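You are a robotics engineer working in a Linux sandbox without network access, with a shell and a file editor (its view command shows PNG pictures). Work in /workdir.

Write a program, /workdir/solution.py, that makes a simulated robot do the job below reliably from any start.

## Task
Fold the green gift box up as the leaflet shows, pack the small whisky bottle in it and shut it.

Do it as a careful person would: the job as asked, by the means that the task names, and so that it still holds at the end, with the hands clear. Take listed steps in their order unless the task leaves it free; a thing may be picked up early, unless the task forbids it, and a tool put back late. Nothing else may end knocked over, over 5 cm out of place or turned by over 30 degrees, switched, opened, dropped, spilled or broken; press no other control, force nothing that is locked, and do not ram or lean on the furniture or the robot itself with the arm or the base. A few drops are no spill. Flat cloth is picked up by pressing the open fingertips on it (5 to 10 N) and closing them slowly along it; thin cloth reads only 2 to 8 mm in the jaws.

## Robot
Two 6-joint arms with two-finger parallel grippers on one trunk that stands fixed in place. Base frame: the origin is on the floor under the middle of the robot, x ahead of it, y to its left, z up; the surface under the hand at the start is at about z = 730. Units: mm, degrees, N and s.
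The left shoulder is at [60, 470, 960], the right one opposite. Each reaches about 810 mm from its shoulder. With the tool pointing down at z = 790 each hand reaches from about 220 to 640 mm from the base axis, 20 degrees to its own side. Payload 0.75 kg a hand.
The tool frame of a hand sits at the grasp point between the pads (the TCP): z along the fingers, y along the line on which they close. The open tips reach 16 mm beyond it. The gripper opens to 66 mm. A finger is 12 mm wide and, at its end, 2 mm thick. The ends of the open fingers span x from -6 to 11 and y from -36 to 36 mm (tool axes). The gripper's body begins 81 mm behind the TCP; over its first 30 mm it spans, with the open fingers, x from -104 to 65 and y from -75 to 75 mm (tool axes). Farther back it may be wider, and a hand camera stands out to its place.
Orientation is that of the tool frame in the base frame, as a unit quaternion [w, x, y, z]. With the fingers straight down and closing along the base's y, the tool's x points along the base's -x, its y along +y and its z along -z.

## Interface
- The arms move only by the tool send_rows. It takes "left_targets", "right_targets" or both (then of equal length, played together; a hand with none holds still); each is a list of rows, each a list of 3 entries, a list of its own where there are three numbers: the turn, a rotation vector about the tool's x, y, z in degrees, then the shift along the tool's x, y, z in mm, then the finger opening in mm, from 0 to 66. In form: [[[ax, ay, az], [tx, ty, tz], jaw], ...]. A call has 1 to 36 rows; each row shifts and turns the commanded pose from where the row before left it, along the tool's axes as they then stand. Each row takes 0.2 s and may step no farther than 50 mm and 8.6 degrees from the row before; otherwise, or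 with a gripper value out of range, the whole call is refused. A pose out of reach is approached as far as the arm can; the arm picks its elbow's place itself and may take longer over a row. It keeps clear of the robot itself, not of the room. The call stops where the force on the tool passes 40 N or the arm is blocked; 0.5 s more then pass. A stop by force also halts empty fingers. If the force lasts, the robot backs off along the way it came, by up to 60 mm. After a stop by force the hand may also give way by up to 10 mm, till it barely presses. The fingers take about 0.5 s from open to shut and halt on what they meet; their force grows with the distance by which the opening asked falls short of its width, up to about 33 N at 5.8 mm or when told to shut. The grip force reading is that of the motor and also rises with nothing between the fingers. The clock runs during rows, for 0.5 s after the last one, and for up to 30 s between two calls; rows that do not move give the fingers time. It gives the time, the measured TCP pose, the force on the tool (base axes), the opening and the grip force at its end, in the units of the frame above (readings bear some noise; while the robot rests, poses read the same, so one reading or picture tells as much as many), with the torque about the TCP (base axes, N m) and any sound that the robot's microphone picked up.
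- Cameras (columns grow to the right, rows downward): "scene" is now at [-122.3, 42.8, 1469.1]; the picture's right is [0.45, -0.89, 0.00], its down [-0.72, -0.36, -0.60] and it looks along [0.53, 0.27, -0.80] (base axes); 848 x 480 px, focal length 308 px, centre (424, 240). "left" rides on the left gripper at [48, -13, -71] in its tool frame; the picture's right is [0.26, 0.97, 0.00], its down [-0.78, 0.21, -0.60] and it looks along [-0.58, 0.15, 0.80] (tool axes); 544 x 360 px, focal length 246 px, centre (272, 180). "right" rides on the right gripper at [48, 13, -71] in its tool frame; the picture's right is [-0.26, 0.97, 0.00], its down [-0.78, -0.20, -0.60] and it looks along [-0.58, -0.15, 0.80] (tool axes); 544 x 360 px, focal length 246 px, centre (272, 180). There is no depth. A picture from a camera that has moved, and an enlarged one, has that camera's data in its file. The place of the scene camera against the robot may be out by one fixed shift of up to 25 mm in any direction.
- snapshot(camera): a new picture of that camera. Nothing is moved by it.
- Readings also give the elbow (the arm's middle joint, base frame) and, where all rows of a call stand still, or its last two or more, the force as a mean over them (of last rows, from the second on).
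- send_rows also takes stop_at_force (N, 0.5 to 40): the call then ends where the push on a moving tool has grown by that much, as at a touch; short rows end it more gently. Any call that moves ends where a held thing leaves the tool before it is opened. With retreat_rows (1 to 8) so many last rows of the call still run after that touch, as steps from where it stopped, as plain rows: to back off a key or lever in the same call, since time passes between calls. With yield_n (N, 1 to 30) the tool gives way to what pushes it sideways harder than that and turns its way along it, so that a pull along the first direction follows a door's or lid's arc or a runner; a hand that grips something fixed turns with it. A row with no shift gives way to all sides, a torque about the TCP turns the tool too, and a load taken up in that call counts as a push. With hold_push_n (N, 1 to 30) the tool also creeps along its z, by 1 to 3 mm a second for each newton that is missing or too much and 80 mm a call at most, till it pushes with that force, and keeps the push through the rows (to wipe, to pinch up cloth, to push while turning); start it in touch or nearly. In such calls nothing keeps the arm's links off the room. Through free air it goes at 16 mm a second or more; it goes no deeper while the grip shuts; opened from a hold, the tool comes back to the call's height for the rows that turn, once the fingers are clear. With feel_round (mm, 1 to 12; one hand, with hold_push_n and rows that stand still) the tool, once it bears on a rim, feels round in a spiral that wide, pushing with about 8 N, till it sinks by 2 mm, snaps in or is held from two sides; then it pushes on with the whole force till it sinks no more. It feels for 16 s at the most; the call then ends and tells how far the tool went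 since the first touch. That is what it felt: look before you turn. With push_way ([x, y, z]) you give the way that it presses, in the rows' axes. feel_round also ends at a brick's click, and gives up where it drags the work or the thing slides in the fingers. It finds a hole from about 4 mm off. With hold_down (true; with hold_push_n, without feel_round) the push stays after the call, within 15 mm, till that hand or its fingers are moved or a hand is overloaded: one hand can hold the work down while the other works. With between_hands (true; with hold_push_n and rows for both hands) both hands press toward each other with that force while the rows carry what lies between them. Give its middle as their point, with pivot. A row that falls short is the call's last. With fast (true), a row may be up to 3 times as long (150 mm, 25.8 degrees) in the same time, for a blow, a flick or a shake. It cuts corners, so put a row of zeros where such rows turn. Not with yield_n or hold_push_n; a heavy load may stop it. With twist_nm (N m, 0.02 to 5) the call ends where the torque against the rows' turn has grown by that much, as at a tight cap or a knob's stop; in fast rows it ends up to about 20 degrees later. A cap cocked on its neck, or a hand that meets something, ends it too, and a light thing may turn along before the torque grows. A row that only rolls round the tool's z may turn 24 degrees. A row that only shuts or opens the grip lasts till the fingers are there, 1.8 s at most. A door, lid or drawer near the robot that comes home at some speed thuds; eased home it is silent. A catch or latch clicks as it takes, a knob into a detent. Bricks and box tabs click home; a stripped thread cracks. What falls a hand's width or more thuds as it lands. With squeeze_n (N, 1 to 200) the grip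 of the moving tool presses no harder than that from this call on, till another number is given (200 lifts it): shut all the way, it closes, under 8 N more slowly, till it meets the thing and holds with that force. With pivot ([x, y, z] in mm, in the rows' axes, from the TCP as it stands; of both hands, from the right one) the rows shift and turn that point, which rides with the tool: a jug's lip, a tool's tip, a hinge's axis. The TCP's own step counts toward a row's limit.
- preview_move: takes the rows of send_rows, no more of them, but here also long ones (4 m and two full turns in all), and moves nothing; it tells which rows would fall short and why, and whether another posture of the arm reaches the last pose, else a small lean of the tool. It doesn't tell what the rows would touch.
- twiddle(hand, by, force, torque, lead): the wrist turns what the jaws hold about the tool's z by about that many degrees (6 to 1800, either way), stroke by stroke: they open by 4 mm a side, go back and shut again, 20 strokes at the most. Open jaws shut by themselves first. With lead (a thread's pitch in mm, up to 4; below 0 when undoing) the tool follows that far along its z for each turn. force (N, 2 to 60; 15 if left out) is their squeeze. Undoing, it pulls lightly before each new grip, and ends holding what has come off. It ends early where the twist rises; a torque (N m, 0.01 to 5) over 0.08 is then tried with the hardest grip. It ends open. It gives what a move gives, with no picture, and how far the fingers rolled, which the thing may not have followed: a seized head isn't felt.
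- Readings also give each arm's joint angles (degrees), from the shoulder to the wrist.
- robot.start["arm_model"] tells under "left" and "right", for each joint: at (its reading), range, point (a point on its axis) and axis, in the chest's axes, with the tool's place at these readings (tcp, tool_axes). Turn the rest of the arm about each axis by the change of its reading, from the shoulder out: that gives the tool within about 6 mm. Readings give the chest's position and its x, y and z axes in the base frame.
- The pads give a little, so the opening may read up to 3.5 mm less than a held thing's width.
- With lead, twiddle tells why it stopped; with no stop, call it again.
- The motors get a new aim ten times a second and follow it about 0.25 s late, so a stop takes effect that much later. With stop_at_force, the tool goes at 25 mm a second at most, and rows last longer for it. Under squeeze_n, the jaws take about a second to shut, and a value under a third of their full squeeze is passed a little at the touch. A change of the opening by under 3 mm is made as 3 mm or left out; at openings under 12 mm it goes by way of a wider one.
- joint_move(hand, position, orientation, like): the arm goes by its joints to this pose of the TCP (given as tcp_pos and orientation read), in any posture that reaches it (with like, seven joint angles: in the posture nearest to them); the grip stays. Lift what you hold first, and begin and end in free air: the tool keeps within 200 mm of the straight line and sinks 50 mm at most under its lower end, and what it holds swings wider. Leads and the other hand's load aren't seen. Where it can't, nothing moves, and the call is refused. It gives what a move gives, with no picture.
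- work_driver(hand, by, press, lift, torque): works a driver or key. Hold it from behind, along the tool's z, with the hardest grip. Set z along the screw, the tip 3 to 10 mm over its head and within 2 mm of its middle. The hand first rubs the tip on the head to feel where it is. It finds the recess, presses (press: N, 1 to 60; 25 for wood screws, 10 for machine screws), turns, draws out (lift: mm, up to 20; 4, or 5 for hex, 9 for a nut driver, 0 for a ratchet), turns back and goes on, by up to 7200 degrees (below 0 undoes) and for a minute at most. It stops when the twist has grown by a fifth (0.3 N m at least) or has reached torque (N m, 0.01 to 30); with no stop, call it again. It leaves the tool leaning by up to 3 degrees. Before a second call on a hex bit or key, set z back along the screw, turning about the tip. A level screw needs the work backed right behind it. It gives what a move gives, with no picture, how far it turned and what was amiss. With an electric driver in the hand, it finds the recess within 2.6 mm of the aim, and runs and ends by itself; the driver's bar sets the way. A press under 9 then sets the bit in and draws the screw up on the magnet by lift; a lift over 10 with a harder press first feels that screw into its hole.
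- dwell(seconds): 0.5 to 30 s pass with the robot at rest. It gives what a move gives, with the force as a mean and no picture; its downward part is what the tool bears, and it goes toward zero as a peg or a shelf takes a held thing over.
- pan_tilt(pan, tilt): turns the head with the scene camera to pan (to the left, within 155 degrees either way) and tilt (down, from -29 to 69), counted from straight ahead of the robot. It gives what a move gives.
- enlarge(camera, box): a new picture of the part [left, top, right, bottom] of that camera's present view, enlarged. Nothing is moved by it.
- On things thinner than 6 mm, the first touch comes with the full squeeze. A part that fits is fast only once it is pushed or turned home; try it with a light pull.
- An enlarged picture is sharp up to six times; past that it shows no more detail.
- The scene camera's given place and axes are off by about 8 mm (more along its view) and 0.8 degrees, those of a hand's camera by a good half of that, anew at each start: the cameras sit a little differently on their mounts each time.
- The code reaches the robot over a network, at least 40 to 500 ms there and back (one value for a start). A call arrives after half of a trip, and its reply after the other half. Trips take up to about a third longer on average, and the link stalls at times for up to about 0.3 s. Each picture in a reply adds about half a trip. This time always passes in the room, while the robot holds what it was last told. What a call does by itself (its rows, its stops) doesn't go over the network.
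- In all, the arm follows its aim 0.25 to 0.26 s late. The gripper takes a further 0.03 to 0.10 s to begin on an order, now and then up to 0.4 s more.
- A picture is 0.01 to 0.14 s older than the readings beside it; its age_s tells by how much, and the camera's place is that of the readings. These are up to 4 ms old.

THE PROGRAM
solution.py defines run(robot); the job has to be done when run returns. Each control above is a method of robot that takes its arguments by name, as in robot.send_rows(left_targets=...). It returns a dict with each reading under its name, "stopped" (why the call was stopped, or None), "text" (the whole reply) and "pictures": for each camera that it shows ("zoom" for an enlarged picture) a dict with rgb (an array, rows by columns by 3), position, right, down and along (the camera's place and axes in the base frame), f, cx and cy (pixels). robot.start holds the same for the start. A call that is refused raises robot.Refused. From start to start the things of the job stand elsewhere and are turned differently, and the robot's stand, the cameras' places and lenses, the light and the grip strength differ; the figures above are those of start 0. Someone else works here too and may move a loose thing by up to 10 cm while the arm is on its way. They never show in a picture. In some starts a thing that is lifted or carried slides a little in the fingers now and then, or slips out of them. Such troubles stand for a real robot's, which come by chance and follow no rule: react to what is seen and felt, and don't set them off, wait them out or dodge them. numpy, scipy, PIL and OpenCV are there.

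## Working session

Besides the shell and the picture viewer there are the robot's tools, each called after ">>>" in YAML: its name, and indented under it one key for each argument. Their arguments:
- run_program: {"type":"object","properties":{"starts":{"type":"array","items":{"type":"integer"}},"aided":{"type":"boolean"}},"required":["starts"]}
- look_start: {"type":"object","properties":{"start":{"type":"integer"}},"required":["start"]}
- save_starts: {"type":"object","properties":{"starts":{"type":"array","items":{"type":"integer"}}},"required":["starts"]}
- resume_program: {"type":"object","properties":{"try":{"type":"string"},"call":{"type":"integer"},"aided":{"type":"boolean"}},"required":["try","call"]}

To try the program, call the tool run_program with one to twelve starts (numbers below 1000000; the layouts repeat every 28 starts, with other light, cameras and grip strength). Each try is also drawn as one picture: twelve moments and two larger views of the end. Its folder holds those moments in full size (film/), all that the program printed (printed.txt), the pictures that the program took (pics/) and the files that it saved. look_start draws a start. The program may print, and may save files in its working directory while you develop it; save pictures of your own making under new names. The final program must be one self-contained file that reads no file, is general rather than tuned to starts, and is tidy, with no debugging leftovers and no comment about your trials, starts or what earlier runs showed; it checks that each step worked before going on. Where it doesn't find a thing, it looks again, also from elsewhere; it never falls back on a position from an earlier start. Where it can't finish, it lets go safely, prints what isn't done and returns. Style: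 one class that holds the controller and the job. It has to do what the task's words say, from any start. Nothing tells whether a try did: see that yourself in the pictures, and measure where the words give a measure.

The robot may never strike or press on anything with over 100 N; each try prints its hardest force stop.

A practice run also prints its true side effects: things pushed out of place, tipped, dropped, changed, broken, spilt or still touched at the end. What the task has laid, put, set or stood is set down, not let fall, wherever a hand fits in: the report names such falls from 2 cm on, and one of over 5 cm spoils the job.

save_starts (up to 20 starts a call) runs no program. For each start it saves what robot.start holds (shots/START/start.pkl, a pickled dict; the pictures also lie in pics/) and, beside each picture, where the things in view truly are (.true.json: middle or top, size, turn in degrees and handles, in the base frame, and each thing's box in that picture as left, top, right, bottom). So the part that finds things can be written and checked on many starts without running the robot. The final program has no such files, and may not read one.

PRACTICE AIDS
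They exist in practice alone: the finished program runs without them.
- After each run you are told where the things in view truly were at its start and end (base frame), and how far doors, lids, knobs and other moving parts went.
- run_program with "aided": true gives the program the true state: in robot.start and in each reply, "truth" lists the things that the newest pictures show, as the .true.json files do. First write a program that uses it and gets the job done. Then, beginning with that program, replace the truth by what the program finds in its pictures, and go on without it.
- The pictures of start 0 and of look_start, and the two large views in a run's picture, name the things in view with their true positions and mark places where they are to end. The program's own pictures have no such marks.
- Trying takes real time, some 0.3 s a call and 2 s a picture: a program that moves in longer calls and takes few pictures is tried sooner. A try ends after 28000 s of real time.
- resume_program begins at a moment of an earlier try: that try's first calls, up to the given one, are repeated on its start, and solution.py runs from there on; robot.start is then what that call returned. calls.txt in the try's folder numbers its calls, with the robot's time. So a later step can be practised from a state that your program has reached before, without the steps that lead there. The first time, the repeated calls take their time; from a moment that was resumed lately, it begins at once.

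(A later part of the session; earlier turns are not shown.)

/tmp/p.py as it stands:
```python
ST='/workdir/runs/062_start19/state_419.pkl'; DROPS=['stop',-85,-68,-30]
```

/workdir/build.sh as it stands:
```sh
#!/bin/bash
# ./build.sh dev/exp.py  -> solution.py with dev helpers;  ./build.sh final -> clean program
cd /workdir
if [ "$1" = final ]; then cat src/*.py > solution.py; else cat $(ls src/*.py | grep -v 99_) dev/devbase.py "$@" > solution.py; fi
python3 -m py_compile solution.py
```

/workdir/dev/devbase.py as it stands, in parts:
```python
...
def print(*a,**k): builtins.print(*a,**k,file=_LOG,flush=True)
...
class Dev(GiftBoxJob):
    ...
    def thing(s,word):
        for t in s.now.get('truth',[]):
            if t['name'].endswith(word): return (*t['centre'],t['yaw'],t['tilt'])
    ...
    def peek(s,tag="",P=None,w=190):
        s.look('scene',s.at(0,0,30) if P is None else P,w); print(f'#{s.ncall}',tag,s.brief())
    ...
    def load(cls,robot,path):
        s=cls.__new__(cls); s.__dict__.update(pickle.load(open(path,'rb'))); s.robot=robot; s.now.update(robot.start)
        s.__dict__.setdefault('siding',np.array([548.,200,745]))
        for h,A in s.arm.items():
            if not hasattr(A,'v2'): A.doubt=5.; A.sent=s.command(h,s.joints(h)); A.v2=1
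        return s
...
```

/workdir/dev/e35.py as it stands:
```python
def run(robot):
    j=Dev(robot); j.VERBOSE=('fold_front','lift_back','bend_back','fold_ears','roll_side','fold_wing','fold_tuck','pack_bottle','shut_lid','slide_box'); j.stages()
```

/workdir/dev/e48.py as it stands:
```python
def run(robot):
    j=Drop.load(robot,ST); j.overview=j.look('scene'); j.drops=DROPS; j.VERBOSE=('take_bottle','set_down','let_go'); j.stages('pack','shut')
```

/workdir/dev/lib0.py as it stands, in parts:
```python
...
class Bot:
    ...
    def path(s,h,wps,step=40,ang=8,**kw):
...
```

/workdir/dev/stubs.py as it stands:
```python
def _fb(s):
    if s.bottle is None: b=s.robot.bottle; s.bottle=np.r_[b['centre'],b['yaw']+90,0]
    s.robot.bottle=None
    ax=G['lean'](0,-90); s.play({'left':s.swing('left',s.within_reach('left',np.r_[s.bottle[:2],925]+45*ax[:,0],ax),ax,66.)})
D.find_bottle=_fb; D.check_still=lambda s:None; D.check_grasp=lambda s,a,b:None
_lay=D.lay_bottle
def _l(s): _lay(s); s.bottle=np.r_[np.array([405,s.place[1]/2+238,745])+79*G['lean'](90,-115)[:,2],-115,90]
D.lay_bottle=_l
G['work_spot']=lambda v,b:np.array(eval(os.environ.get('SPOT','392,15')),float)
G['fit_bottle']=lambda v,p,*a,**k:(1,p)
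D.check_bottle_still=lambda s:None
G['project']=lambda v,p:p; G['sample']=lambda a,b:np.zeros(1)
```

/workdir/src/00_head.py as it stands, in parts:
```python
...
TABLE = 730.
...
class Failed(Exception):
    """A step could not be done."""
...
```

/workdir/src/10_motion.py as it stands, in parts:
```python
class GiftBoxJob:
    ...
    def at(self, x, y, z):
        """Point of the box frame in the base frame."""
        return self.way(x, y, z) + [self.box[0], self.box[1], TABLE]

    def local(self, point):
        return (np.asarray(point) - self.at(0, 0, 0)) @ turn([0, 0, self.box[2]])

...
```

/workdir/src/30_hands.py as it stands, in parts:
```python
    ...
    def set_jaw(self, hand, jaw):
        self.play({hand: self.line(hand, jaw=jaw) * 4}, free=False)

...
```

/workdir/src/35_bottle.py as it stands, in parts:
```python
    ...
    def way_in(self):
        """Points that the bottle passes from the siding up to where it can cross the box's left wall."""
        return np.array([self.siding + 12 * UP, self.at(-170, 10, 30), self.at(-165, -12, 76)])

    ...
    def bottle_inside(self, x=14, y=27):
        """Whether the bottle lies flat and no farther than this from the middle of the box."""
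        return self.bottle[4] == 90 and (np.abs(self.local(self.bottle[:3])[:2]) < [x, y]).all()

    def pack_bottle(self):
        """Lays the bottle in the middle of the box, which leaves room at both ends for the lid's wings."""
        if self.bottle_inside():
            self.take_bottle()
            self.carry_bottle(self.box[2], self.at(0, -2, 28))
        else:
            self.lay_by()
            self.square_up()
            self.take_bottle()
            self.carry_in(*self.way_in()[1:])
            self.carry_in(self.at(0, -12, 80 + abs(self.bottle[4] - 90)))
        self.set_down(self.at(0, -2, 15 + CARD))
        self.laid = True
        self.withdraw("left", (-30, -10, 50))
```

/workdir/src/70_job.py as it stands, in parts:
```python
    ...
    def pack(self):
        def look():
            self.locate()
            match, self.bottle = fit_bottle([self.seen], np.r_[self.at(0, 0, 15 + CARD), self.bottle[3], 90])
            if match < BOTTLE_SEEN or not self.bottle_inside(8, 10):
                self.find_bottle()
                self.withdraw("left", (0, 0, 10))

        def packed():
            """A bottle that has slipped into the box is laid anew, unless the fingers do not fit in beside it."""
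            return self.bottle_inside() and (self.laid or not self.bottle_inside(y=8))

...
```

```bash
cd /workdir; d=$(ls -d runs/07*_start19 | tail -1); echo $d; cut -c1-170 $d/log.txt | awk '{$1=$1};1' | grep -v "go set_down\|set_jaw set_down\|go take_bottle"
```

```text
runs/070_start19
#424 bottle [548.5 233.9 745. 269.7 90. ] true (553.0, 229.0, 744.0, 0.0, 90)
#424 == packing the bottle 0
#431 set_jaw grasp l at [-233.2 160. 6.1] miss [0.2 1.5 1.1] E [-0.2 -0.5 -0.5] w 56.7
#433 box [388.4 15.9 -90.6] err [-0.7 4.4 0.1] |
#434 seat planned [377.5 181. 806. 269.5 90. ] now [ 0. 1.1 -4.4 0. 4. ] true (380.0, 178.0, 801.0, 0.0, 91) miss [-1. 1.5 -3.2]
packing the bottle: test stop
!! stopped 436 stopped in row 14 (left hand): the force on the tool changed by as much as was asked; the commanded pose now lies on the row's line, as far along as the
#437 let_go ensure l at [-113.1 -14.1 19.3] miss [0. 0. 0.] E [0. 0. 0.] w 66.0
#440 box [390.7 -5.9 -89. ] err [-0.8 3.6 -0.1] |
#444 bottle [375.2 116.7 764.3 269.9 71. ] true (378.0, 112.0, 764.0, -1.0, 70)
#446 == packing the bottle 1
#446 == laying the bottle by 0
#452 set_jaw grasp l at [-132.4 -13.4 20.6] miss [ 0.3 -0.2 0.3] E [ 0. 0.1 -0.3] w 56.7
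#455 set_down set_down l at [-243. 164.2 7. ] miss [4. 0.7 6.9] E [ 0.6 1.8 -5.6] w 56.7
#458 set down [550. 234. 745.] (555.0, 223.0, 744.0, -1.0, 90) true local [-229.4 167.9]
#462 bottle [550.1 227.3 745. 269.1 90. ] true (555.0, 223.0, 744.0, -1.0, 90)
#462 == placing the box 0
#470 box [392. -6.9 -89.2] err [-1. 3.6 0.1] |
#475 box [388. 13.3 -89.8] err [-1. 3.8 0.2] |
#480 set_jaw grasp l at [-227.5 162.8 5.6] miss [-0.1 -0.4 0.6] E [ 0.2 0.5 -0.7] w 56.7
#482 box [388.1 13.4 -89.9] err [-1. 4.1 0.1] |
#483 seat planned [375.4 178.3 806. 270.2 90. ] now [ -0. 4.9 -17.1 0. 3.3] true (378.0, 179.0, 789.0, -1.0, 91) miss [-0.5 0.7 -2.7]
#486 dropped at -85
(394.0, 77.0, 764.0, 13.0, 71)
packing the bottle: test drop
#487 let_go ensure l at [-93.1 -11.3 81.8] miss [0.5 0.4 0.9] E [-0.1 -0.1 -0.7] w 65.7
#493 box [405.8 -44.8 -78.9] err [-1.4 4. 0.6] | (4 looks)
#497 bottle [391.4 81.7 762.7 283.8 72.3] true (394.0, 77.0, 764.0, 13.0, 71)
#499 == packing the bottle 2
#499 == laying the bottle by 0
#504 set_jaw grasp l at [-136.2 8.8 19.6] miss [ 0.6 -0.8 0.6] E [ 0.1 0.3 -0.7] w 56.7
#507 set_down set_down l at [-252.1 196.9 9.5] miss [3.6 0. 9.2] E [ 2. 2.7 -8.2] w 56.7
#510 set down [550. 234. 745.] (555.0, 224.0, 744.0, -1.0, 90) true local [-236.5 198.5]
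#514 bottle [549.8 229.9 745. 269.2 90. ] true (555.0, 224.0, 744.0, -1.0, 90)
#514 == placing the box 0
#519 box [405.7 -43.6 -78.5] err [-1.1 4.1 0.2] |
#524 box [390.7 11.4 -90.7] err [-0.8 3.9 0.4] |
#531 set_jaw grasp l at [-234.7 156.4 4.6] miss [-0.1 0. -0.4] E [-0. -0.1 0.3] w 56.7
#533 box [390.7 11.6 -90.9] err [-1. 4.4 0.3] |
#534 seat planned [380.8 176.5 806. 269.3 90. ] now [ 0.1 4.5 -14.1 0. -2. ] true (383.0, 179.0, 789.0, -4.0, 90) miss [-1.2 2.2 -3.3]
#537 dropped at -68 li=87
(391.0, 69.0, 763.0, 5.0, 71)
packing the bottle: test drop
#538 let_go ensure l at [-78.6 -13.3 74.5] miss [0. 0. 0.] E [0. 0. 0.] w 66.0
#544 box [402.5 -51.7 -85. ] err [-0.3 4.8 -0. ] | (4 looks)
#548 bottle [388.4 74.2 763. 276.2 72. ] true (391.0, 69.0, 763.0, 5.0, 71)
#550 == packing the bottle 3
#550 == laying the bottle by 0
#555 set_jaw grasp l at [-137.1 -3.8 18.7] miss [-0.6 -0.5 -0.5] E [0.3 0.2 0.1] w 56.7
#558 set_down set_down l at [-275.9 173.3 5.8] miss [5.8 0.7 5.6] E [-0.5 0.4 -3.5] w 56.7
#561 set down [550. 234. 745.] (555.0, 220.0, 744.0, -1.0, 90) true local [-275.2 145. ]
#565 bottle [549.9 224.5 745. 269. 90. ] true (555.0, 220.0, 744.0, -1.0, 90)
#565 == placing the box 0
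#573 box [403.7 -51.3 -85.3] err [-1. 4.7 0.2] |
#578 box [389.3 11.3 -90.1] err [-1.2 3.8 0.3] |
#583 set_jaw grasp l at [-227.5 160.4 4.9] miss [-0. -0.1 -0.1] E [-0. -0. 0.1] w 56.7
#585 box [389.4 11. -90.1] err [-0.8 3.6 0.4] |
#586 seat planned [377.6 176.3 806. 269.9 90. ] now [ 0. 2.5 -3.7 0. 3.3] true (380.0, 175.0, 801.0, 0.0, 90) miss [-0.9 0.9 -3.6]
#589 dropped at -30
(384.0, -13.0, 746.0, 4.0, 90)
packing the bottle: test drop
#590 let_go ensure l at [-40.8 -11.8 66.2] miss [-0.2 0.3 0.9] E [ 0.3 0.1 -0.8] w 66.0
#593 box [393.8 -8.8 -88.9] err [-0.7 3.4 0.1] |
```

```bash
cd /workdir && python3 - <<'E'
import sys,re; sys.path.insert(0,'dev'); from sub import sub
sub('35','self.at(-165, -12, 76)','self.at(-165, -8, 76)','self.at(0, -12, 80','self.at(0, -8, 80')
sub('70','bottle_inside(y=8)','bottle_inside(y=12)','bottle_inside(8, 10)','bottle_inside(8, 12)')
sub('dev/devbase.py',"s.__dict__.setdefault('siding',np.array([548.,200,745]))","s.__dict__.setdefault('laid',False)")
E
cat > dev/e47.py <<'E'
# resume before packing; lets the bottle fall at chosen (X,Y) to try the recovery
class Drop(Dev):
    def carry_bottle(s,h,*pts,**k):
        if len(pts)==1 and abs(s.local(pts[0])[0])<5 and s.drops:
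            x,y,z=s.drops.pop(0)
            super().carry_bottle(h,s.at(x,y,z),lift=TABLE+z-s.bottle[2]); s.set_jaw('left',66.); s.peek('dropped at %d'%x); print(s.thing('bottle')); raise Failed('test drop')
        super().carry_bottle(h,*pts,**k)
E
echo "ST='/workdir/runs/062_start19/state_419.pkl'; DROPS=[(-30,-11,72),(-45,-8,76),(0,7,60)]" > /tmp/p.py; ./build.sh dev/e47.py dev/e48.py /tmp/p.py
```

```text
(no output)
```

>>> resume_program:
  try: "062_start19"
  call: 419
  aided: true

```text
start 19: the program ran to its end; ended at 1094 s after 100 calls; force stops 0; side effects: none; picture: runs/071_start19/film.png
truly, at the start (base frame, mm): green gift box middle [386.0, -105.0, 731.0], turned 157.0 degrees; small whisky bottle middle [426.0, 165.0, 796.0], turned 41.0 degrees; green gift box inside top [385.0, -109.0, 732.0], turned 157.0 degrees; green gift box left lid wing middle [409.0, -273.0, 731.0], turned to 0.0 degrees (shut 90.0, open 0.0); green gift box left back ear middle [450.0, -210.0, 731.0], turned to 0.0 degrees (shut 90.0, open 0.0); green gift box lid middle [330.0, -236.0, 731.0], turned to -0.0 degrees (shut 90.0, open 0.0); green gift box tuck flap middle [303.0, -299.0, 731.0], turned to -0.0 degrees (shut 90.0, open 0.0); green gift box left wall top middle [501.0, -155.0, 731.0], turned to -0.0 degrees (shut 90.0, open 0.0); green gift box left inner wall middle [522.0, -164.0, 731.0], turned to 0.0 degrees (shut 90.0, open 0.0); green gift box back wall middle [358.0, -171.0, 731.0], turned to -0.0 degrees (shut 90.0, open 0.0); green gift box left outer wall middle [480.0, -146.0, 731.0], turned to -0.0 degrees (shut 90.0, open 0.0); folded red t-shirt middle [452.0, -514.0, 759.0], turned -89.0 degrees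; folded red t-shirt middle [469.0, -509.0, 739.0], turned -91.0 degrees; green gift box right lid wing middle [248.0, -204.0, 731.0], turned to 0.0 degrees (shut 90.0, open 0.0); green gift box right front ear middle [322.0, -1.0, 731.0], turned to -0.0 degrees (shut 90.0, open 0.0); green gift box left front ear middle [506.0, -80.0, 731.0], turned to -0.0 degrees (shut 90.0, open 0.0)
truly, at the end (base frame, mm): green gift box inside top [390.0, 5.0, 732.0], turned -95.0 degrees; green gift box left wall top middle [393.0, 83.0, 773.0], turned to 90.2 degrees (shut 90.0, open 0.0); end post middle [496.0, 355.0, 753.0], turned 90.0 degrees; brass finial middle [313.0, 380.0, 743.0], turned 90.0 degrees; green gift box right wall top middle [379.0, -73.0, 773.0], turned to 90.0 degrees (shut 90.0, open 0.0); green gift box left outer wall middle [394.0, 86.0, 752.0], turned to 89.3 degrees (shut 90.0, open 0.0); green gift box left lid wing middle [391.0, 77.0, 756.0], turned to 91.9 degrees (shut 90.0, open 0.0); green gift box left inner wall middle [393.0, 81.0, 753.0], turned to 88.8 degrees (shut 90.0, open 0.0); green gift box right outer wall middle [379.0, -76.0, 752.0], turned to 89.3 degrees (shut 90.0, open 0.0); green gift box right inner wall middle [380.0, -71.0, 753.0], turned to 89.0 degrees (shut 90.0, open 0.0); green gift box right lid wing middle [378.0, -67.0, 756.0], turned to 90.7 degrees (shut 90.0, open 0.0); end post middle [496.0, 435.0, 753.0], turned 90.0 degrees; brass finial middle [313.0, 450.0, 743.0], turned 90.0 degrees; green gift box lid middle [386.0, 5.0, 771.0], turned to 90.9 degrees (shut 90.0, open 0.0); green gift box front wall middle [335.0, 10.0, 752.0], turned to 89.1 degrees (shut 90.0, open 0.0); green gift box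 tuck flap middle [337.0, 9.0, 751.0], turned to 88.5 degrees (shut 90.0, open 0.0)
truly, parts that move: green gift box left lid wing turns from 90 (shut) to 0 (open) degrees: 0 at the start, 0 to 92.3 on the way, 91.9 at the end; green gift box left back ear turns from 90 (shut) to 0 (open) degrees: 0 at the start, 0 to 0 on the way, 0 at the end; green gift box lid turns from 90 (shut) to 0 (open) degrees: -0 at the start, -33.2 to 90.9 on the way, 90.9 at the end; green gift box tuck flap turns from 90 (shut) to 0 (open) degrees: -0 at the start, -0 to 113.8 on the way, 88.5 at the end; green gift box left wall top turns from 90 (shut) to 0 (open) degrees: -0 at the start, -0 to 90.2 on the way, 90.2 at the end; green gift box left inner wall turns from 90 (shut) to 0 (open) degrees: 0 at the start, 0 to 90.8 on the way, 88.8 at the end; green gift box back wall turns from 90 (shut) to 0 (open) degrees: -0 at the start, -0 to 91.8 on the way, 91.5 at the end; green gift box left outer wall turns from 90 (shut) to 0 (open) degrees: -0 at the start, -0 to 89.3 on the way, 89.3 at the end
```

```bash
cd /workdir; d=$(ls -d runs/07*_start19 | tail -1); echo $d; cut -c1-170 $d/log.txt | awk '{$1=$1};1' | grep -v "go set_down\|set_jaw set_down"
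```

```text
runs/071_start19
#424 bottle [548.6 234.6 745. 269.6 90. ] true (553.0, 229.0, 744.0, 0.0, 90)
#424 == packing the bottle 0
#429 go take_bottle l at [-233.9 158.8 5. ] miss [ 0.2 0.2 -0. ] E [-0.1 -0.2 0.2] w 66.0
#430 set_jaw grasp l at [-233.9 158.1 4.4] miss [ 0.2 -0.6 -0.6] E [-0. 0.1 0.4] w 56.7
#432 box [388.4 15.9 -90.6] err [-0.7 4.4 0.1] |
#433 seat planned [381.5 180.9 806. 269.5 90. ] now [ 0. 1.3 -3.6 0. 2.3] true (384.0, 178.0, 803.0, -1.0, 91) miss [-1.2 1.1 -2.9]
#436 dropped at -30
(378.0, -16.0, 746.0, 1.0, 90)
packing the bottle: test drop
#437 let_go ensure l at [-42.3 -11.4 65.4] miss [0. 0. 0.] E [0. 0. 0.] w 66.0
#440 box [388.5 -3.5 -89.3] err [-0.5 3.7 0. ] |
#444 bottle [378.1 -12.7 745. 269.6 90. ] true (378.0, -16.0, 746.0, 1.0, 90)
#446 == packing the bottle 1
#450 go take_bottle front=87 l at [-3.5 -7.9 10.5] miss [1.4 2.4 5.5] E [ 0.5 0.1 -3.8] w 65.7
#451 set_jaw grasp front=89 l at [-3.5 -8.6 9.2] miss [1.5 1.7 4.2] E [ 0.2 0. -2.8] w 56.7
#454 dropped at -45
(384.0, -16.0, 746.0, 2.0, 90)
packing the bottle: test drop
#455 let_go ensure l at [-59. -7.4 64.9] miss [-0. 0. 0.] E [ 0. -0. -0.] w 66.0
#458 box [386.5 -4. -89. ] err [-1. 3.5 -0.1] |
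#458 == packing the bottle 2
#462 go take_bottle l at [-5.9 -4.7 6.7] miss [ 0.1 -0.2 0.1] E [ 0. 0. -0.1] w 65.7
#463 set_jaw grasp l at [-5.7 -4.7 6.3] miss [ 0.3 -0.1 -0.3] E [-0.3 -0.1 0.4] w 57.0
#466 dropped at 0
(393.0, -2.0, 746.0, 3.0, 90)
packing the bottle: test drop
#467 let_go ensure l at [-14.5 6.1 50. ] miss [0.1 0. 0.1] E [-0. -0. -0.1] w 66.0
#470 box [386.9 -4.4 -87.8] err [-1.1 3.4 0. ] |
#470 == packing the bottle 3
#474 go take_bottle l at [-17.9 0.2 9.1] miss [ 1.8 -2.9 2.5] E [ 0.6 1.1 -2.3] w 65.7
#475 set_jaw grasp l at [-18.3 0.4 8.5] miss [ 1.4 -2.7 1.9] E [ 0.6 1. -1.8] w 56.7
#477 set_down set_down l at [-13.3 -2.3 8.9] miss [ 0.7 -0.3 3.3] E [ 0.8 0.6 -2.7] w 56.7
#480 set down [384.9 -4.5 746.6] (387.0, -7.0, 746.0, 2.0, 90) true local [0.5 0. ]
#483 box [386.3 -3.1 -87.9] err [-0.7 3.4 -0.1] |
#483 == shutting the lid 0
#483 == placing the box 0
#490 box [385.8 -3.2 -88.3] err [-0.8 3.4 0. ] |
#495 box [389.4 11.8 -89.7] err [-1.1 3.6 0.7] |
#501 box [388.8 12.5 -89.8] err [-1.5 4.5 0.5] | back=92 lid=51
#507 box [388.3 12.3 -89.9] err [-1.5 4.4 0.2] |
#519 box [385.1 9.3 -94.8] err [-1.4 4.3 0.4] lid:90/91 tuck:87/nan | lid=91
END OK 519 t 1092.9 {'tuck': 53, 'lw': 92, 'lid': 91, 'rw': 91, 'lbe': 89, 'back': 92, 'rbe': 89, 'front': 90, 'lfe': 89, 'rfe': 89, 'lo': 89, 'lt': 90, 'li': 89, 'ri': 8
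```

```bash
cd /workdir && ./build.sh dev/e35.py && SPOT=388,-100 GAP=-100 LIM=6 python3 dev/dry.py -q 7 && ./build.sh final && cp -r src bak/src_072 && cp solution.py bak/solution_072.py && wc -l solution.py && awk 'length>120' solution.py; python3 -m pyflakes solution.py 2>&1 | head
```

```text
7 ok calls 333 time 767 {'hands': (5, 'fold_front', 116), 'box left': (-3, 'fold_wing', 251), 'box right': (-3, 'fold_tuck', 292)}
1495 solution.py
python3.13: No module named pyflakes
```

>>> run_program:
  starts: [68,69,70,71,72,73,74,75,76,77,78,79]

```text
start 68: the program ran to its end; ended at 957 s after 474 calls; force stops 0; side effects: none; picture: runs/072_start68/film.png
truly, at the start (base frame, mm): green gift box middle [342.0, -49.0, 731.0], turned -142.0 degrees; small whisky bottle middle [422.0, 120.0, 796.0], turned -96.0 degrees; green gift box inside top [344.0, -52.0, 732.0], turned -142.0 degrees; green gift box right back ear middle [306.0, -165.0, 731.0], turned to 0.0 degrees (shut 90.0, open 0.0); green gift box right outer wall middle [261.0, -111.0, 731.0], turned to -0.0 degrees (shut 90.0, open 0.0); green gift box back wall middle [386.0, -106.0, 731.0], turned to -0.0 degrees (shut 90.0, open 0.0); green gift box right wall top middle [243.0, -125.0, 731.0], turned to 0.0 degrees (shut 90.0, open 0.0); green gift box right lid wing middle [361.0, -217.0, 731.0], turned to 0.0 degrees (shut 90.0, open 0.0); green gift box right inner wall middle [225.0, -139.0, 731.0], turned to 0.0 degrees (shut 90.0, open 0.0); green gift box lid middle [429.0, -162.0, 731.0], turned to -0.0 degrees (shut 90.0, open 0.0); green gift box right front ear middle [220.0, -54.0, 731.0], turned to -0.0 degrees (shut 90.0, open 0.0); green gift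 box front wall middle [298.0, 8.0, 731.0], turned to 0.0 degrees (shut 90.0, open 0.0); green gift box left front ear middle [378.0, 68.0, 731.0], turned to -0.0 degrees (shut 90.0, open 0.0); green gift box tuck flap middle [470.0, -216.0, 731.0], turned to -0.0 degrees (shut 90.0, open 0.0); green gift box left back ear middle [464.0, -44.0, 731.0], turned to 0.0 degrees (shut 90.0, open 0.0); green gift box left lid wing middle [500.0, -111.0, 731.0], turned to 0.0 degrees (shut 90.0, open 0.0)
truly, at the end (base frame, mm): green gift box middle [393.0, -6.0, 731.0], turned -91.0 degrees; green gift box inside top [397.0, -6.0, 732.0], turned -91.0 degrees; end post middle [446.0, 305.0, 753.0], turned 90.0 degrees; green gift box right wall top middle [391.0, -85.0, 773.0], turned to 89.4 degrees (shut 90.0, open 0.0); end post middle [446.0, 385.0, 753.0], turned 90.0 degrees; brass finial middle [263.0, 330.0, 743.0], turned 90.0 degrees; green gift box left wall top middle [395.0, 73.0, 773.0], turned to 89.2 degrees (shut 90.0, open 0.0); green gift box right outer wall middle [391.0, -87.0, 752.0], turned to 89.3 degrees (shut 90.0, open 0.0); green gift box right lid wing middle [389.0, -79.0, 756.0], turned to 89.5 degrees (shut 90.0, open 0.0); green gift box right inner wall middle [391.0, -82.0, 753.0], turned to 89.6 degrees (shut 90.0, open 0.0); green gift box left outer wall middle [395.0, 75.0, 752.0], turned to 89.3 degrees (shut 90.0, open 0.0); green gift box left lid wing middle [393.0, 67.0, 756.0], turned to 89.5 degrees (shut 90.0, open 0.0); green gift box left inner wall middle [395.0, 70.0, 753.0], turned to 89.8 degrees (shut 90.0, open 0.0); brass finial middle [263.0, 400.0, 743.0], turned 90.0 degrees; green gift box lid middle [393.0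, -6.0, 771.0], turned to 91.0 degrees (shut 90.0, open 0.0); green gift box front wall middle [342.0, -5.0, 752.0], turned to 89.2 degrees (shut 90.0, open 0.0)
truly, parts that move: green gift box right back ear turns from 90 (shut) to 0 (open) degrees: 0 at the start, -73.2 to 161.6 on the way, 89.4 at the end; green gift box right outer wall turns from 90 (shut) to 0 (open) degrees: -0 at the start, -1.2 to 90.6 on the way, 89.3 at the end; green gift box back wall turns from 90 (shut) to 0 (open) degrees: -0 at the start, -0 to 166 on the way, 91.4 at the end; green gift box right wall top turns from 90 (shut) to 0 (open) degrees: 0 at the start, -0.2 to 103 on the way, 89.4 at the end; green gift box right lid wing turns from 90 (shut) to 0 (open) degrees: 0 at the start, -0.8 to 171.8 on the way, 89.5 at the end; green gift box right inner wall turns from 90 (shut) to 0 (open) degrees: 0 at the start, -0.1 to 108.4 on the way, 89.6 at the end; green gift box lid turns from 90 (shut) to 0 (open) degrees: -0 at the start, -69.4 to 91 on the way, 91 at the end; green gift box right front ear turns from 90 (shut) to 0 (open) degrees: -0 at the start, -75.9 to 160.3 on the way, 89.4 at the end
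The box is folded, packed and shut.

start 69: the program ran to its end; ended at 975 s after 496 calls; force stops 0; side effects: none; picture: runs/072_start69/film.png
truly, at the start (base frame, mm): green gift box middle [378.0, -26.0, 731.0], turned 146.0 degrees; small whisky bottle middle [433.0, 203.0, 796.0], turned -125.0 degrees; green gift box inside top [376.0, -29.0, 732.0], turned 146.0 degrees; green gift box back wall middle [338.0, -86.0, 731.0], turned to -0.0 degrees (shut 90.0, open 0.0); green gift box lid middle [298.0, -144.0, 731.0], turned to -0.0 degrees (shut 90.0, open 0.0); green gift box left back ear middle [422.0, -140.0, 731.0], turned to 0.0 degrees (shut 90.0, open 0.0); green gift box left lid wing middle [369.0, -195.0, 731.0], turned to 0.0 degrees (shut 90.0, open 0.0); green gift box right back ear middle [256.0, -28.0, 731.0], turned to 0.0 degrees (shut 90.0, open 0.0); green gift box right lid wing middle [224.0, -98.0, 731.0], turned to 0.0 degrees (shut 90.0, open 0.0); green gift box left outer wall middle [463.0, -83.0, 731.0], turned to -0.0 degrees (shut 90.0, open 0.0); green gift box tuck flap middle [260.0, -200.0, 731.0], turned to -0.0 degrees (shut 90.0, open 0.0); green gift box right outer wall middle [294.0, 31.0, 731.0], turned to -0.0 degrees (shut 90.0, open 0.0); green gift box left wall top middle [482.0, -96.0, 731.0], turned to -0.0 degrees (shut 90.0, open 0.0); green gift box front wall middle [418.0, 34.0, 731.0], turned to 0.0 degrees (shut 90.0, open 0.0); green gift box right wall top middle [274.0, 44.0, 731.0], turned to 0.0 degrees (shut 90.0, open 0.0); green gift box left inner wall middle [501.0, -109.0, 731.0], turned to -0.0 degrees (shut 90.0, open 0.0)
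truly, at the end (base frame, mm): green gift box inside top [383.0, 7.0, 732.0], turned -95.0 degrees; green gift box left wall top middle [387.0, 86.0, 773.0], turned to 88.5 degrees (shut 90.0, open 0.0); green gift box right wall top middle [372.0, -71.0, 773.0], turned to 91.3 degrees (shut 90.0, open 0.0); green gift box left outer wall middle [387.0, 88.0, 752.0], turned to 89.3 degrees (shut 90.0, open 0.0); green gift box left lid wing middle [384.0, 80.0, 756.0], turned to 89.4 degrees (shut 90.0, open 0.0); green gift box left inner wall middle [386.0, 83.0, 753.0], turned to 90.5 degrees (shut 90.0, open 0.0); green gift box right outer wall middle [372.0, -73.0, 752.0], turned to 89.3 degrees (shut 90.0, open 0.0); green gift box right lid wing middle [370.0, -65.0, 756.0], turned to 89.6 degrees (shut 90.0, open 0.0); green gift box right inner wall middle [372.0, -68.0, 752.0], turned to 87.7 degrees (shut 90.0, open 0.0); end post middle [496.0, 405.0, 753.0], turned 90.0 degrees; brass finial middle [313.0, 430.0, 743.0], turned 90.0 degrees; folded red t-shirt middle [452.0, -464.0, 759.0], turned -89.0 degrees; folded red t-shirt middle [469.0, -459.0, 739.0], turned -91.0 degrees; green gift box lid middle [379.0, 8.0, 771.0], turned to 90.8 degrees (shut 90.0, open 0.0); green gift box front wall middle [328.0, 12.0, 752.0], turned to 89.0 degrees (shut 90.0, open 0.0); green gift box tuck flap middle [330.0, 12.0, 751.0], turned to 88.6 degrees (shut 90.0, open 0.0)
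truly, parts that move: green gift box back wall turns from 90 (shut) to 0 (open) degrees: -0 at the start, -0.1 to 167 on the way, 91.6 at the end; green gift box lid turns from 90 (shut) to 0 (open) degrees: -0 at the start, -69.4 to 90.8 on the way, 90.8 at the end; green gift box left back ear turns from 90 (shut) to 0 (open) degrees: 0 at the start, -77.6 to 164.5 on the way, 89.4 at the end; green gift box left lid wing turns from 90 (shut) to 0 (open) degrees: 0 at the start, 0 to 171.9 on the way, 89.4 at the end; green gift box right back ear turns from 90 (shut) to 0 (open) degrees: 0 at the start, -77.6 to 163.5 on the way, 89.4 at the end; green gift box right lid wing turns from 90 (shut) to 0 (open) degrees: 0 at the start, 0 to 172 on the way, 89.6 at the end; green gift box left outer wall turns from 90 (shut) to 0 (open) degrees: -0 at the start, -0.1 to 90.6 on the way, 89.3 at the end; green gift box tuck flap turns from 90 (shut) to 0 (open) degrees: -0 at the start, -0 to 118.8 on the way, 88.6 at the end
The box is folded, packed and shut.

start 70: the program ran to its end; ended at 1010 s after 488 calls; force stops 0; side effects: none; picture: runs/072_start70/film.png
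truly, at the start (base frame, mm): green gift box middle [403.0, -52.0, 731.0], turned -167.0 degrees; small whisky bottle middle [463.0, 115.0, 796.0], turned -65.0 degrees; green gift box inside top [404.0, -56.0, 732.0], turned -167.0 degrees; green gift box right back ear middle [321.0, -142.0, 731.0], turned to 0.0 degrees (shut 90.0, open 0.0); green gift box right lid wing middle [349.0, -213.0, 731.0], turned to 0.0 degrees (shut 90.0, open 0.0); green gift box right outer wall middle [304.0, -74.0, 731.0], turned to -0.0 degrees (shut 90.0, open 0.0); green gift box right wall top middle [281.0, -79.0, 731.0], turned to 0.0 degrees (shut 90.0, open 0.0); green gift box right inner wall middle [259.0, -84.0, 731.0], turned to 0.0 degrees (shut 90.0, open 0.0); green gift box back wall middle [419.0, -122.0, 731.0], turned to -0.0 degrees (shut 90.0, open 0.0); green gift box lid middle [434.0, -192.0, 731.0], turned to -0.0 degrees (shut 90.0, open 0.0); green gift box right front ear middle [290.0, -5.0, 731.0], turned to -0.0 degrees (shut 90.0, open 0.0); green gift box front wall middle [388.0, 18.0, 731.0], turned to 0.0 degrees (shut 90.0, open 0.0); green gift box tuck flap middle [449.0, -258.0, 731.0], turned to -0.0 degrees (shut 90.0, open 0.0); green gift box left back ear middle [516.0, -99.0, 731.0], turned to 0.0 degrees (shut 90.0, open 0.0); green gift box left lid wing middle [520.0, -175.0, 731.0], turned to 0.0 degrees (shut 90.0, open 0.0); green gift box left front ear middle [485.0, 38.0, 731.0], turned to -0.0 degrees (shut 90.0, open 0.0)
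truly, at the end (base frame, mm): green gift box inside top [389.0, -5.0, 732.0], turned -92.0 degrees; brass finial middle [313.0, 330.0, 743.0], turned 90.0 degrees; end post middle [496.0, 305.0, 753.0], turned 90.0 degrees; green gift box right wall top middle [382.0, -84.0, 773.0], turned to 88.8 degrees (shut 90.0, open 0.0); green gift box left wall top middle [388.0, 74.0, 773.0], turned to 87.3 degrees (shut 90.0, open 0.0); green gift box right outer wall middle [381.0, -86.0, 752.0], turned to 89.3 degrees (shut 90.0, open 0.0); brass finial middle [313.0, 400.0, 743.0], turned 90.0 degrees; green gift box right inner wall middle [382.0, -81.0, 753.0], turned to 90.2 degrees (shut 90.0, open 0.0); green gift box right lid wing middle [380.0, -77.0, 756.0], turned to 92.5 degrees (shut 90.0, open 0.0); end post middle [496.0, 385.0, 753.0], turned 90.0 degrees; green gift box left outer wall middle [388.0, 76.0, 752.0], turned to 89.3 degrees (shut 90.0, open 0.0); green gift box left inner wall middle [388.0, 71.0, 753.0], turned to 91.7 degrees (shut 90.0, open 0.0); green gift box left lid wing middle [386.0, 67.0, 756.0], turned to 91.2 degrees (shut 90.0, open 0.0); green gift box lid middle [385.0, -5.0, 771.0], turned to 91.1 degrees (shut 90.0, open 0.0); green gift box front wall middle [334.0, -3.0, 752.0], turned to 89.3 degrees (shut 90.0, open 0.0); green gift box tuck flap middle [336.0, -3.0, 751.0], turned to 88.3 degrees (shut 90.0, open 0.0)
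truly, parts that move: green gift box right back ear turns from 90 (shut) to 0 (open) degrees: 0 at the start, -62 to 159.9 on the way, 89.4 at the end; green gift box right lid wing turns from 90 (shut) to 0 (open) degrees: 0 at the start, -1 to 172 on the way, 92.5 at the end; green gift box right outer wall turns from 90 (shut) to 0 (open) degrees: -0 at the start, -0.4 to 90.3 on the way, 89.3 at the end; green gift box right wall top turns from 90 (shut) to 0 (open) degrees: 0 at the start, -1.8 to 101.1 on the way, 88.8 at the end; green gift box right inner wall turns from 90 (shut) to 0 (open) degrees: 0 at the start, -1.7 to 107.7 on the way, 90.2 at the end; green gift box back wall turns from 90 (shut) to 0 (open) degrees: -0 at the start, -0.1 to 163.4 on the way, 91.3 at the end; green gift box lid turns from 90 (shut) to 0 (open) degrees: -0 at the start, -69.2 to 91.1 on the way, 91.1 at the end; green gift box right front ear turns from 90 (shut) to 0 (open) degrees: -0 at the start, -72.7 to 161.8 on the way, 89.4 at the end
packing the bottle: the bottle has been moved
The box is folded, packed and shut.

start 71: the program ran to its end; ended at 929 s after 445 calls; force stops 0; side effects: none; picture: runs/072_start71/film.png
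truly, at the start (base frame, mm): green gift box middle [382.0, -50.0, 731.0], turned -83.0 degrees; small whisky bottle middle [469.0, 257.0, 796.0], turned 32.0 degrees; green gift box inside top [386.0, -50.0, 732.0], turned -83.0 degrees; end post middle [496.0, 405.0, 753.0], turned 90.0 degrees; green gift box left inner wall middle [366.0, 97.0, 731.0], turned to 0.0 degrees (shut 90.0, open 0.0); brass finial middle [313.0, 430.0, 743.0], turned 90.0 degrees; green gift box left wall top middle [368.0, 74.0, 731.0], turned to 0.0 degrees (shut 90.0, open 0.0); end post middle [496.0, 485.0, 753.0], turned 90.0 degrees; green gift box left back ear middle [441.0, 57.0, 731.0], turned to 0.0 degrees (shut 90.0, open 0.0); green gift box left outer wall middle [371.0, 51.0, 731.0], turned to -0.0 degrees (shut 90.0, open 0.0); green gift box front wall middle [311.0, -58.0, 731.0], turned to 0.0 degrees (shut 90.0, open 0.0); green gift box left lid wing middle [517.0, 53.0, 731.0], turned to 0.0 degrees (shut 90.0, open 0.0); green gift box right front ear middle [324.0, -158.0, 731.0], turned to -0.0 degrees (shut 90.0, open 0.0); brass finial middle [313.0, 500.0, 743.0], turned 90.0 degrees; green gift box left front ear middle [301.0, 41.0, 731.0], turned to -0.0 degrees (shut 90.0, open 0.0); green gift box right outer wall middle [394.0, -152.0, 731.0], turned to -0.0 degrees (shut 90.0, open 0.0)
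truly, at the end (base frame, mm): green gift box middle [386.0, 7.0, 731.0], turned -93.0 degrees; green gift box inside top [390.0, 6.0, 732.0], turned -93.0 degrees; green gift box left wall top middle [389.0, 85.0, 773.0], turned to 87.7 degrees (shut 90.0, open 0.0); green gift box right wall top middle [382.0, -72.0, 773.0], turned to 88.5 degrees (shut 90.0, open 0.0); green gift box left outer wall middle [390.0, 88.0, 752.0], turned to 89.3 degrees (shut 90.0, open 0.0); green gift box left lid wing middle [387.0, 79.0, 756.0], turned to 89.7 degrees (shut 90.0, open 0.0); green gift box left inner wall middle [389.0, 82.0, 753.0], turned to 91.3 degrees (shut 90.0, open 0.0); green gift box right outer wall middle [382.0, -74.0, 752.0], turned to 89.3 degrees (shut 90.0, open 0.0); green gift box right inner wall middle [382.0, -69.0, 753.0], turned to 90.5 degrees (shut 90.0, open 0.0); green gift box right lid wing middle [380.0, -66.0, 756.0], turned to 89.7 degrees (shut 90.0, open 0.0); end post middle [496.0, 405.0, 753.0], turned 90.0 degrees; brass finial middle [313.0, 430.0, 743.0], turned 90.0 degrees; folded red t-shirt middle [452.0, -464.0, 759.0], turned -89.0 degrees; green gift box lid middle [386.0, 7.0, 771.0], turned to 91.1 degrees (shut 90.0, open 0.0); folded red t-shirt middle [469.0, -459.0, 739.0], turned -91.0 degrees; green gift box front wall middle [334.0, 9.0, 752.0], turned to 89.3 degrees (shut 90.0, open 0.0)
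truly, parts that move: green gift box left inner wall turns from 90 (shut) to 0 (open) degrees: 0 at the start, 0 to 107.9 on the way, 91.3 at the end; green gift box left wall top turns from 90 (shut) to 0 (open) degrees: 0 at the start, -0.5 to 103.2 on the way, 87.7 at the end; green gift box left back ear turns from 90 (shut) to 0 (open) degrees: 0 at the start, -79.4 to 161.2 on the way, 89.4 at the end; green gift box left outer wall turns from 90 (shut) to 0 (open) degrees: -0 at the start, -0.1 to 90.6 on the way, 89.3 at the end; green gift box front wall turns from 90 (shut) to 0 (open) degrees: 0 at the start, 0 to 163.5 on the way, 89.3 at the end; green gift box left lid wing turns from 90 (shut) to 0 (open) degrees: 0 at the start, 0 to 169.4 on the way, 89.7 at the end; green gift box right front ear turns from 90 (shut) to 0 (open) degrees: -0 at the start, -77.3 to 159.9 on the way, 89.4 at the end; green gift box left front ear turns from 90 (shut) to 0 (open) degrees: -0 at the start, -77.3 to 159.8 on the way, 89.4 at the end
The box is folded, packed and shut.

start 72: the program ran to its end; ended at 990 s after 461 calls; force stops 0; side effects: none; picture: runs/072_start72/film.png
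truly, at the start (base frame, mm): green gift box middle [386.0, -105.0, 731.0], turned -133.0 degrees; small whisky bottle middle [476.0, 121.0, 796.0], turned -13.0 degrees; green gift box inside top [388.0, -107.0, 732.0], turned -133.0 degrees; green gift box right back ear middle [368.0, -226.0, 731.0], turned to 0.0 degrees (shut 90.0, open 0.0); green gift box right outer wall middle [315.0, -179.0, 731.0], turned to -0.0 degrees (shut 90.0, open 0.0); green gift box right wall top middle [299.0, -196.0, 731.0], turned to 0.0 degrees (shut 90.0, open 0.0); green gift box right inner wall middle [284.0, -212.0, 731.0], turned to 0.0 degrees (shut 90.0, open 0.0); green gift box right lid wing middle [431.0, -268.0, 731.0], turned to 0.0 degrees (shut 90.0, open 0.0); green gift box back wall middle [438.0, -154.0, 731.0], turned to -0.0 degrees (shut 90.0, open 0.0); green gift box right front ear middle [266.0, -129.0, 731.0], turned to -0.0 degrees (shut 90.0, open 0.0); green gift box lid middle [489.0, -203.0, 731.0], turned to -0.0 degrees (shut 90.0, open 0.0); green gift box left front ear middle [403.0, 16.0, 731.0], turned to -0.0 degrees (shut 90.0, open 0.0); green gift box front wall middle [334.0, -55.0, 731.0], turned to 0.0 degrees (shut 90.0, open 0.0); green gift box tuck flap middle [538.0, -250.0, 731.0], turned to -0.0 degrees (shut 90.0, open 0.0); green gift box left back ear middle [505.0, -81.0, 731.0], turned to 0.0 degrees (shut 90.0, open 0.0); brass finial middle [313.0, 330.0, 743.0], turned 90.0 degrees
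truly, at the end (base frame, mm): green gift box middle [381.0, -9.0, 731.0], turned -97.0 degrees; green gift box inside top [385.0, -10.0, 732.0], turned -97.0 degrees; brass finial middle [313.0, 330.0, 743.0], turned 90.0 degrees; end post middle [496.0, 305.0, 753.0], turned 90.0 degrees; green gift box right wall top middle [372.0, -88.0, 773.0], turned to 91.1 degrees (shut 90.0, open 0.0); green gift box left wall top middle [390.0, 69.0, 773.0], turned to 87.7 degrees (shut 90.0, open 0.0); green gift box right outer wall middle [372.0, -90.0, 752.0], turned to 89.3 degrees (shut 90.0, open 0.0); brass finial middle [313.0, 400.0, 743.0], turned 90.0 degrees; green gift box right lid wing middle [371.0, -81.0, 756.0], turned to 89.4 degrees (shut 90.0, open 0.0); green gift box right inner wall middle [373.0, -85.0, 752.0], turned to 87.9 degrees (shut 90.0, open 0.0); green gift box right front ear middle [343.0, -84.0, 751.0], turned to 89.4 degrees (shut 90.0, open 0.0); end post middle [496.0, 385.0, 753.0], turned 90.0 degrees; green gift box left outer wall middle [391.0, 71.0, 752.0], turned to 89.3 degrees (shut 90.0, open 0.0); green gift box left lid wing middle [387.0, 63.0, 756.0], turned to 89.9 degrees (shut 90.0, open 0.0); green gift box left inner wall middle [390.0, 66.0, 753.0], turned to 91.3 degrees (shut 90.0, open 0.0); green gift box lid middle [381.0, -9.0, 771.0], turned to 90.3 degrees (shut 90.0, open 0.0)
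truly, parts that move: green gift box right back ear turns from 90 (shut) to 0 (open) degrees: 0 at the start, -67.8 to 159.5 on the way, 89.4 at the end; green gift box right outer wall turns from 90 (shut) to 0 (open) degrees: -0 at the start, -1.3 to 90.4 on the way, 89.3 at the end; green gift box right wall top turns from 90 (shut) to 0 (open) degrees: 0 at the start, -1.2 to 102.7 on the way, 91.1 at the end; green gift box right inner wall turns from 90 (shut) to 0 (open) degrees: 0 at the start, -1.1 to 107.9 on the way, 87.9 at the end; green gift box right lid wing turns from 90 (shut) to 0 (open) degrees: 0 at the start, 0 to 170.4 on the way, 89.4 at the end; green gift box back wall turns from 90 (shut) to 0 (open) degrees: -0 at the start, -0 to 164.5 on the way, 91.5 at the end; green gift box right front ear turns from 90 (shut) to 0 (open) degrees: -0 at the start, -71.3 to 160.5 on the way, 89.4 at the end; green gift box lid turns from 90 (shut) to 0 (open) degrees: -0 at the start, -68.1 to 90.3 on the way, 90.3 at the end
The box is folded, packed and shut.

start 73: the program ran to its end; ended at 1046 s after 495 calls; force stops 0; side effects: none; picture: runs/072_start73/film.png
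truly, at the start (base frame, mm): green gift box middle [391.0, -46.0, 731.0], turned 157.0 degrees; small whisky bottle middle [408.0, 114.0, 796.0], turned 30.0 degrees; green gift box inside top [389.0, -50.0, 732.0], turned 157.0 degrees; green gift box right front ear middle [326.0, 57.0, 731.0], turned to -0.0 degrees (shut 90.0, open 0.0); green gift box front wall middle [418.0, 20.0, 731.0], turned to 0.0 degrees (shut 90.0, open 0.0); green gift box right outer wall middle [297.0, -7.0, 731.0], turned to -0.0 degrees (shut 90.0, open 0.0); green gift box right wall top middle [275.0, 2.0, 731.0], turned to 0.0 degrees (shut 90.0, open 0.0); green gift box right inner wall middle [254.0, 11.0, 731.0], turned to 0.0 degrees (shut 90.0, open 0.0); green gift box back wall middle [363.0, -113.0, 731.0], turned to -0.0 degrees (shut 90.0, open 0.0); green gift box lid middle [336.0, -178.0, 731.0], turned to -0.0 degrees (shut 90.0, open 0.0); green gift box right back ear middle [271.0, -73.0, 731.0], turned to 0.0 degrees (shut 90.0, open 0.0); green gift box right lid wing middle [254.0, -147.0, 731.0], turned to 0.0 degrees (shut 90.0, open 0.0); green gift box left back ear middle [456.0, -150.0, 731.0], turned to 0.0 degrees (shut 90.0, open 0.0); green gift box left lid wing middle [416.0, -214.0, 731.0], turned to 0.0 degrees (shut 90.0, open 0.0); green gift box tuck flap middle [310.0, -241.0, 731.0], turned to -0.0 degrees (shut 90.0, open 0.0); end post middle [446.0, 305.0, 753.0], turned 90.0 degrees
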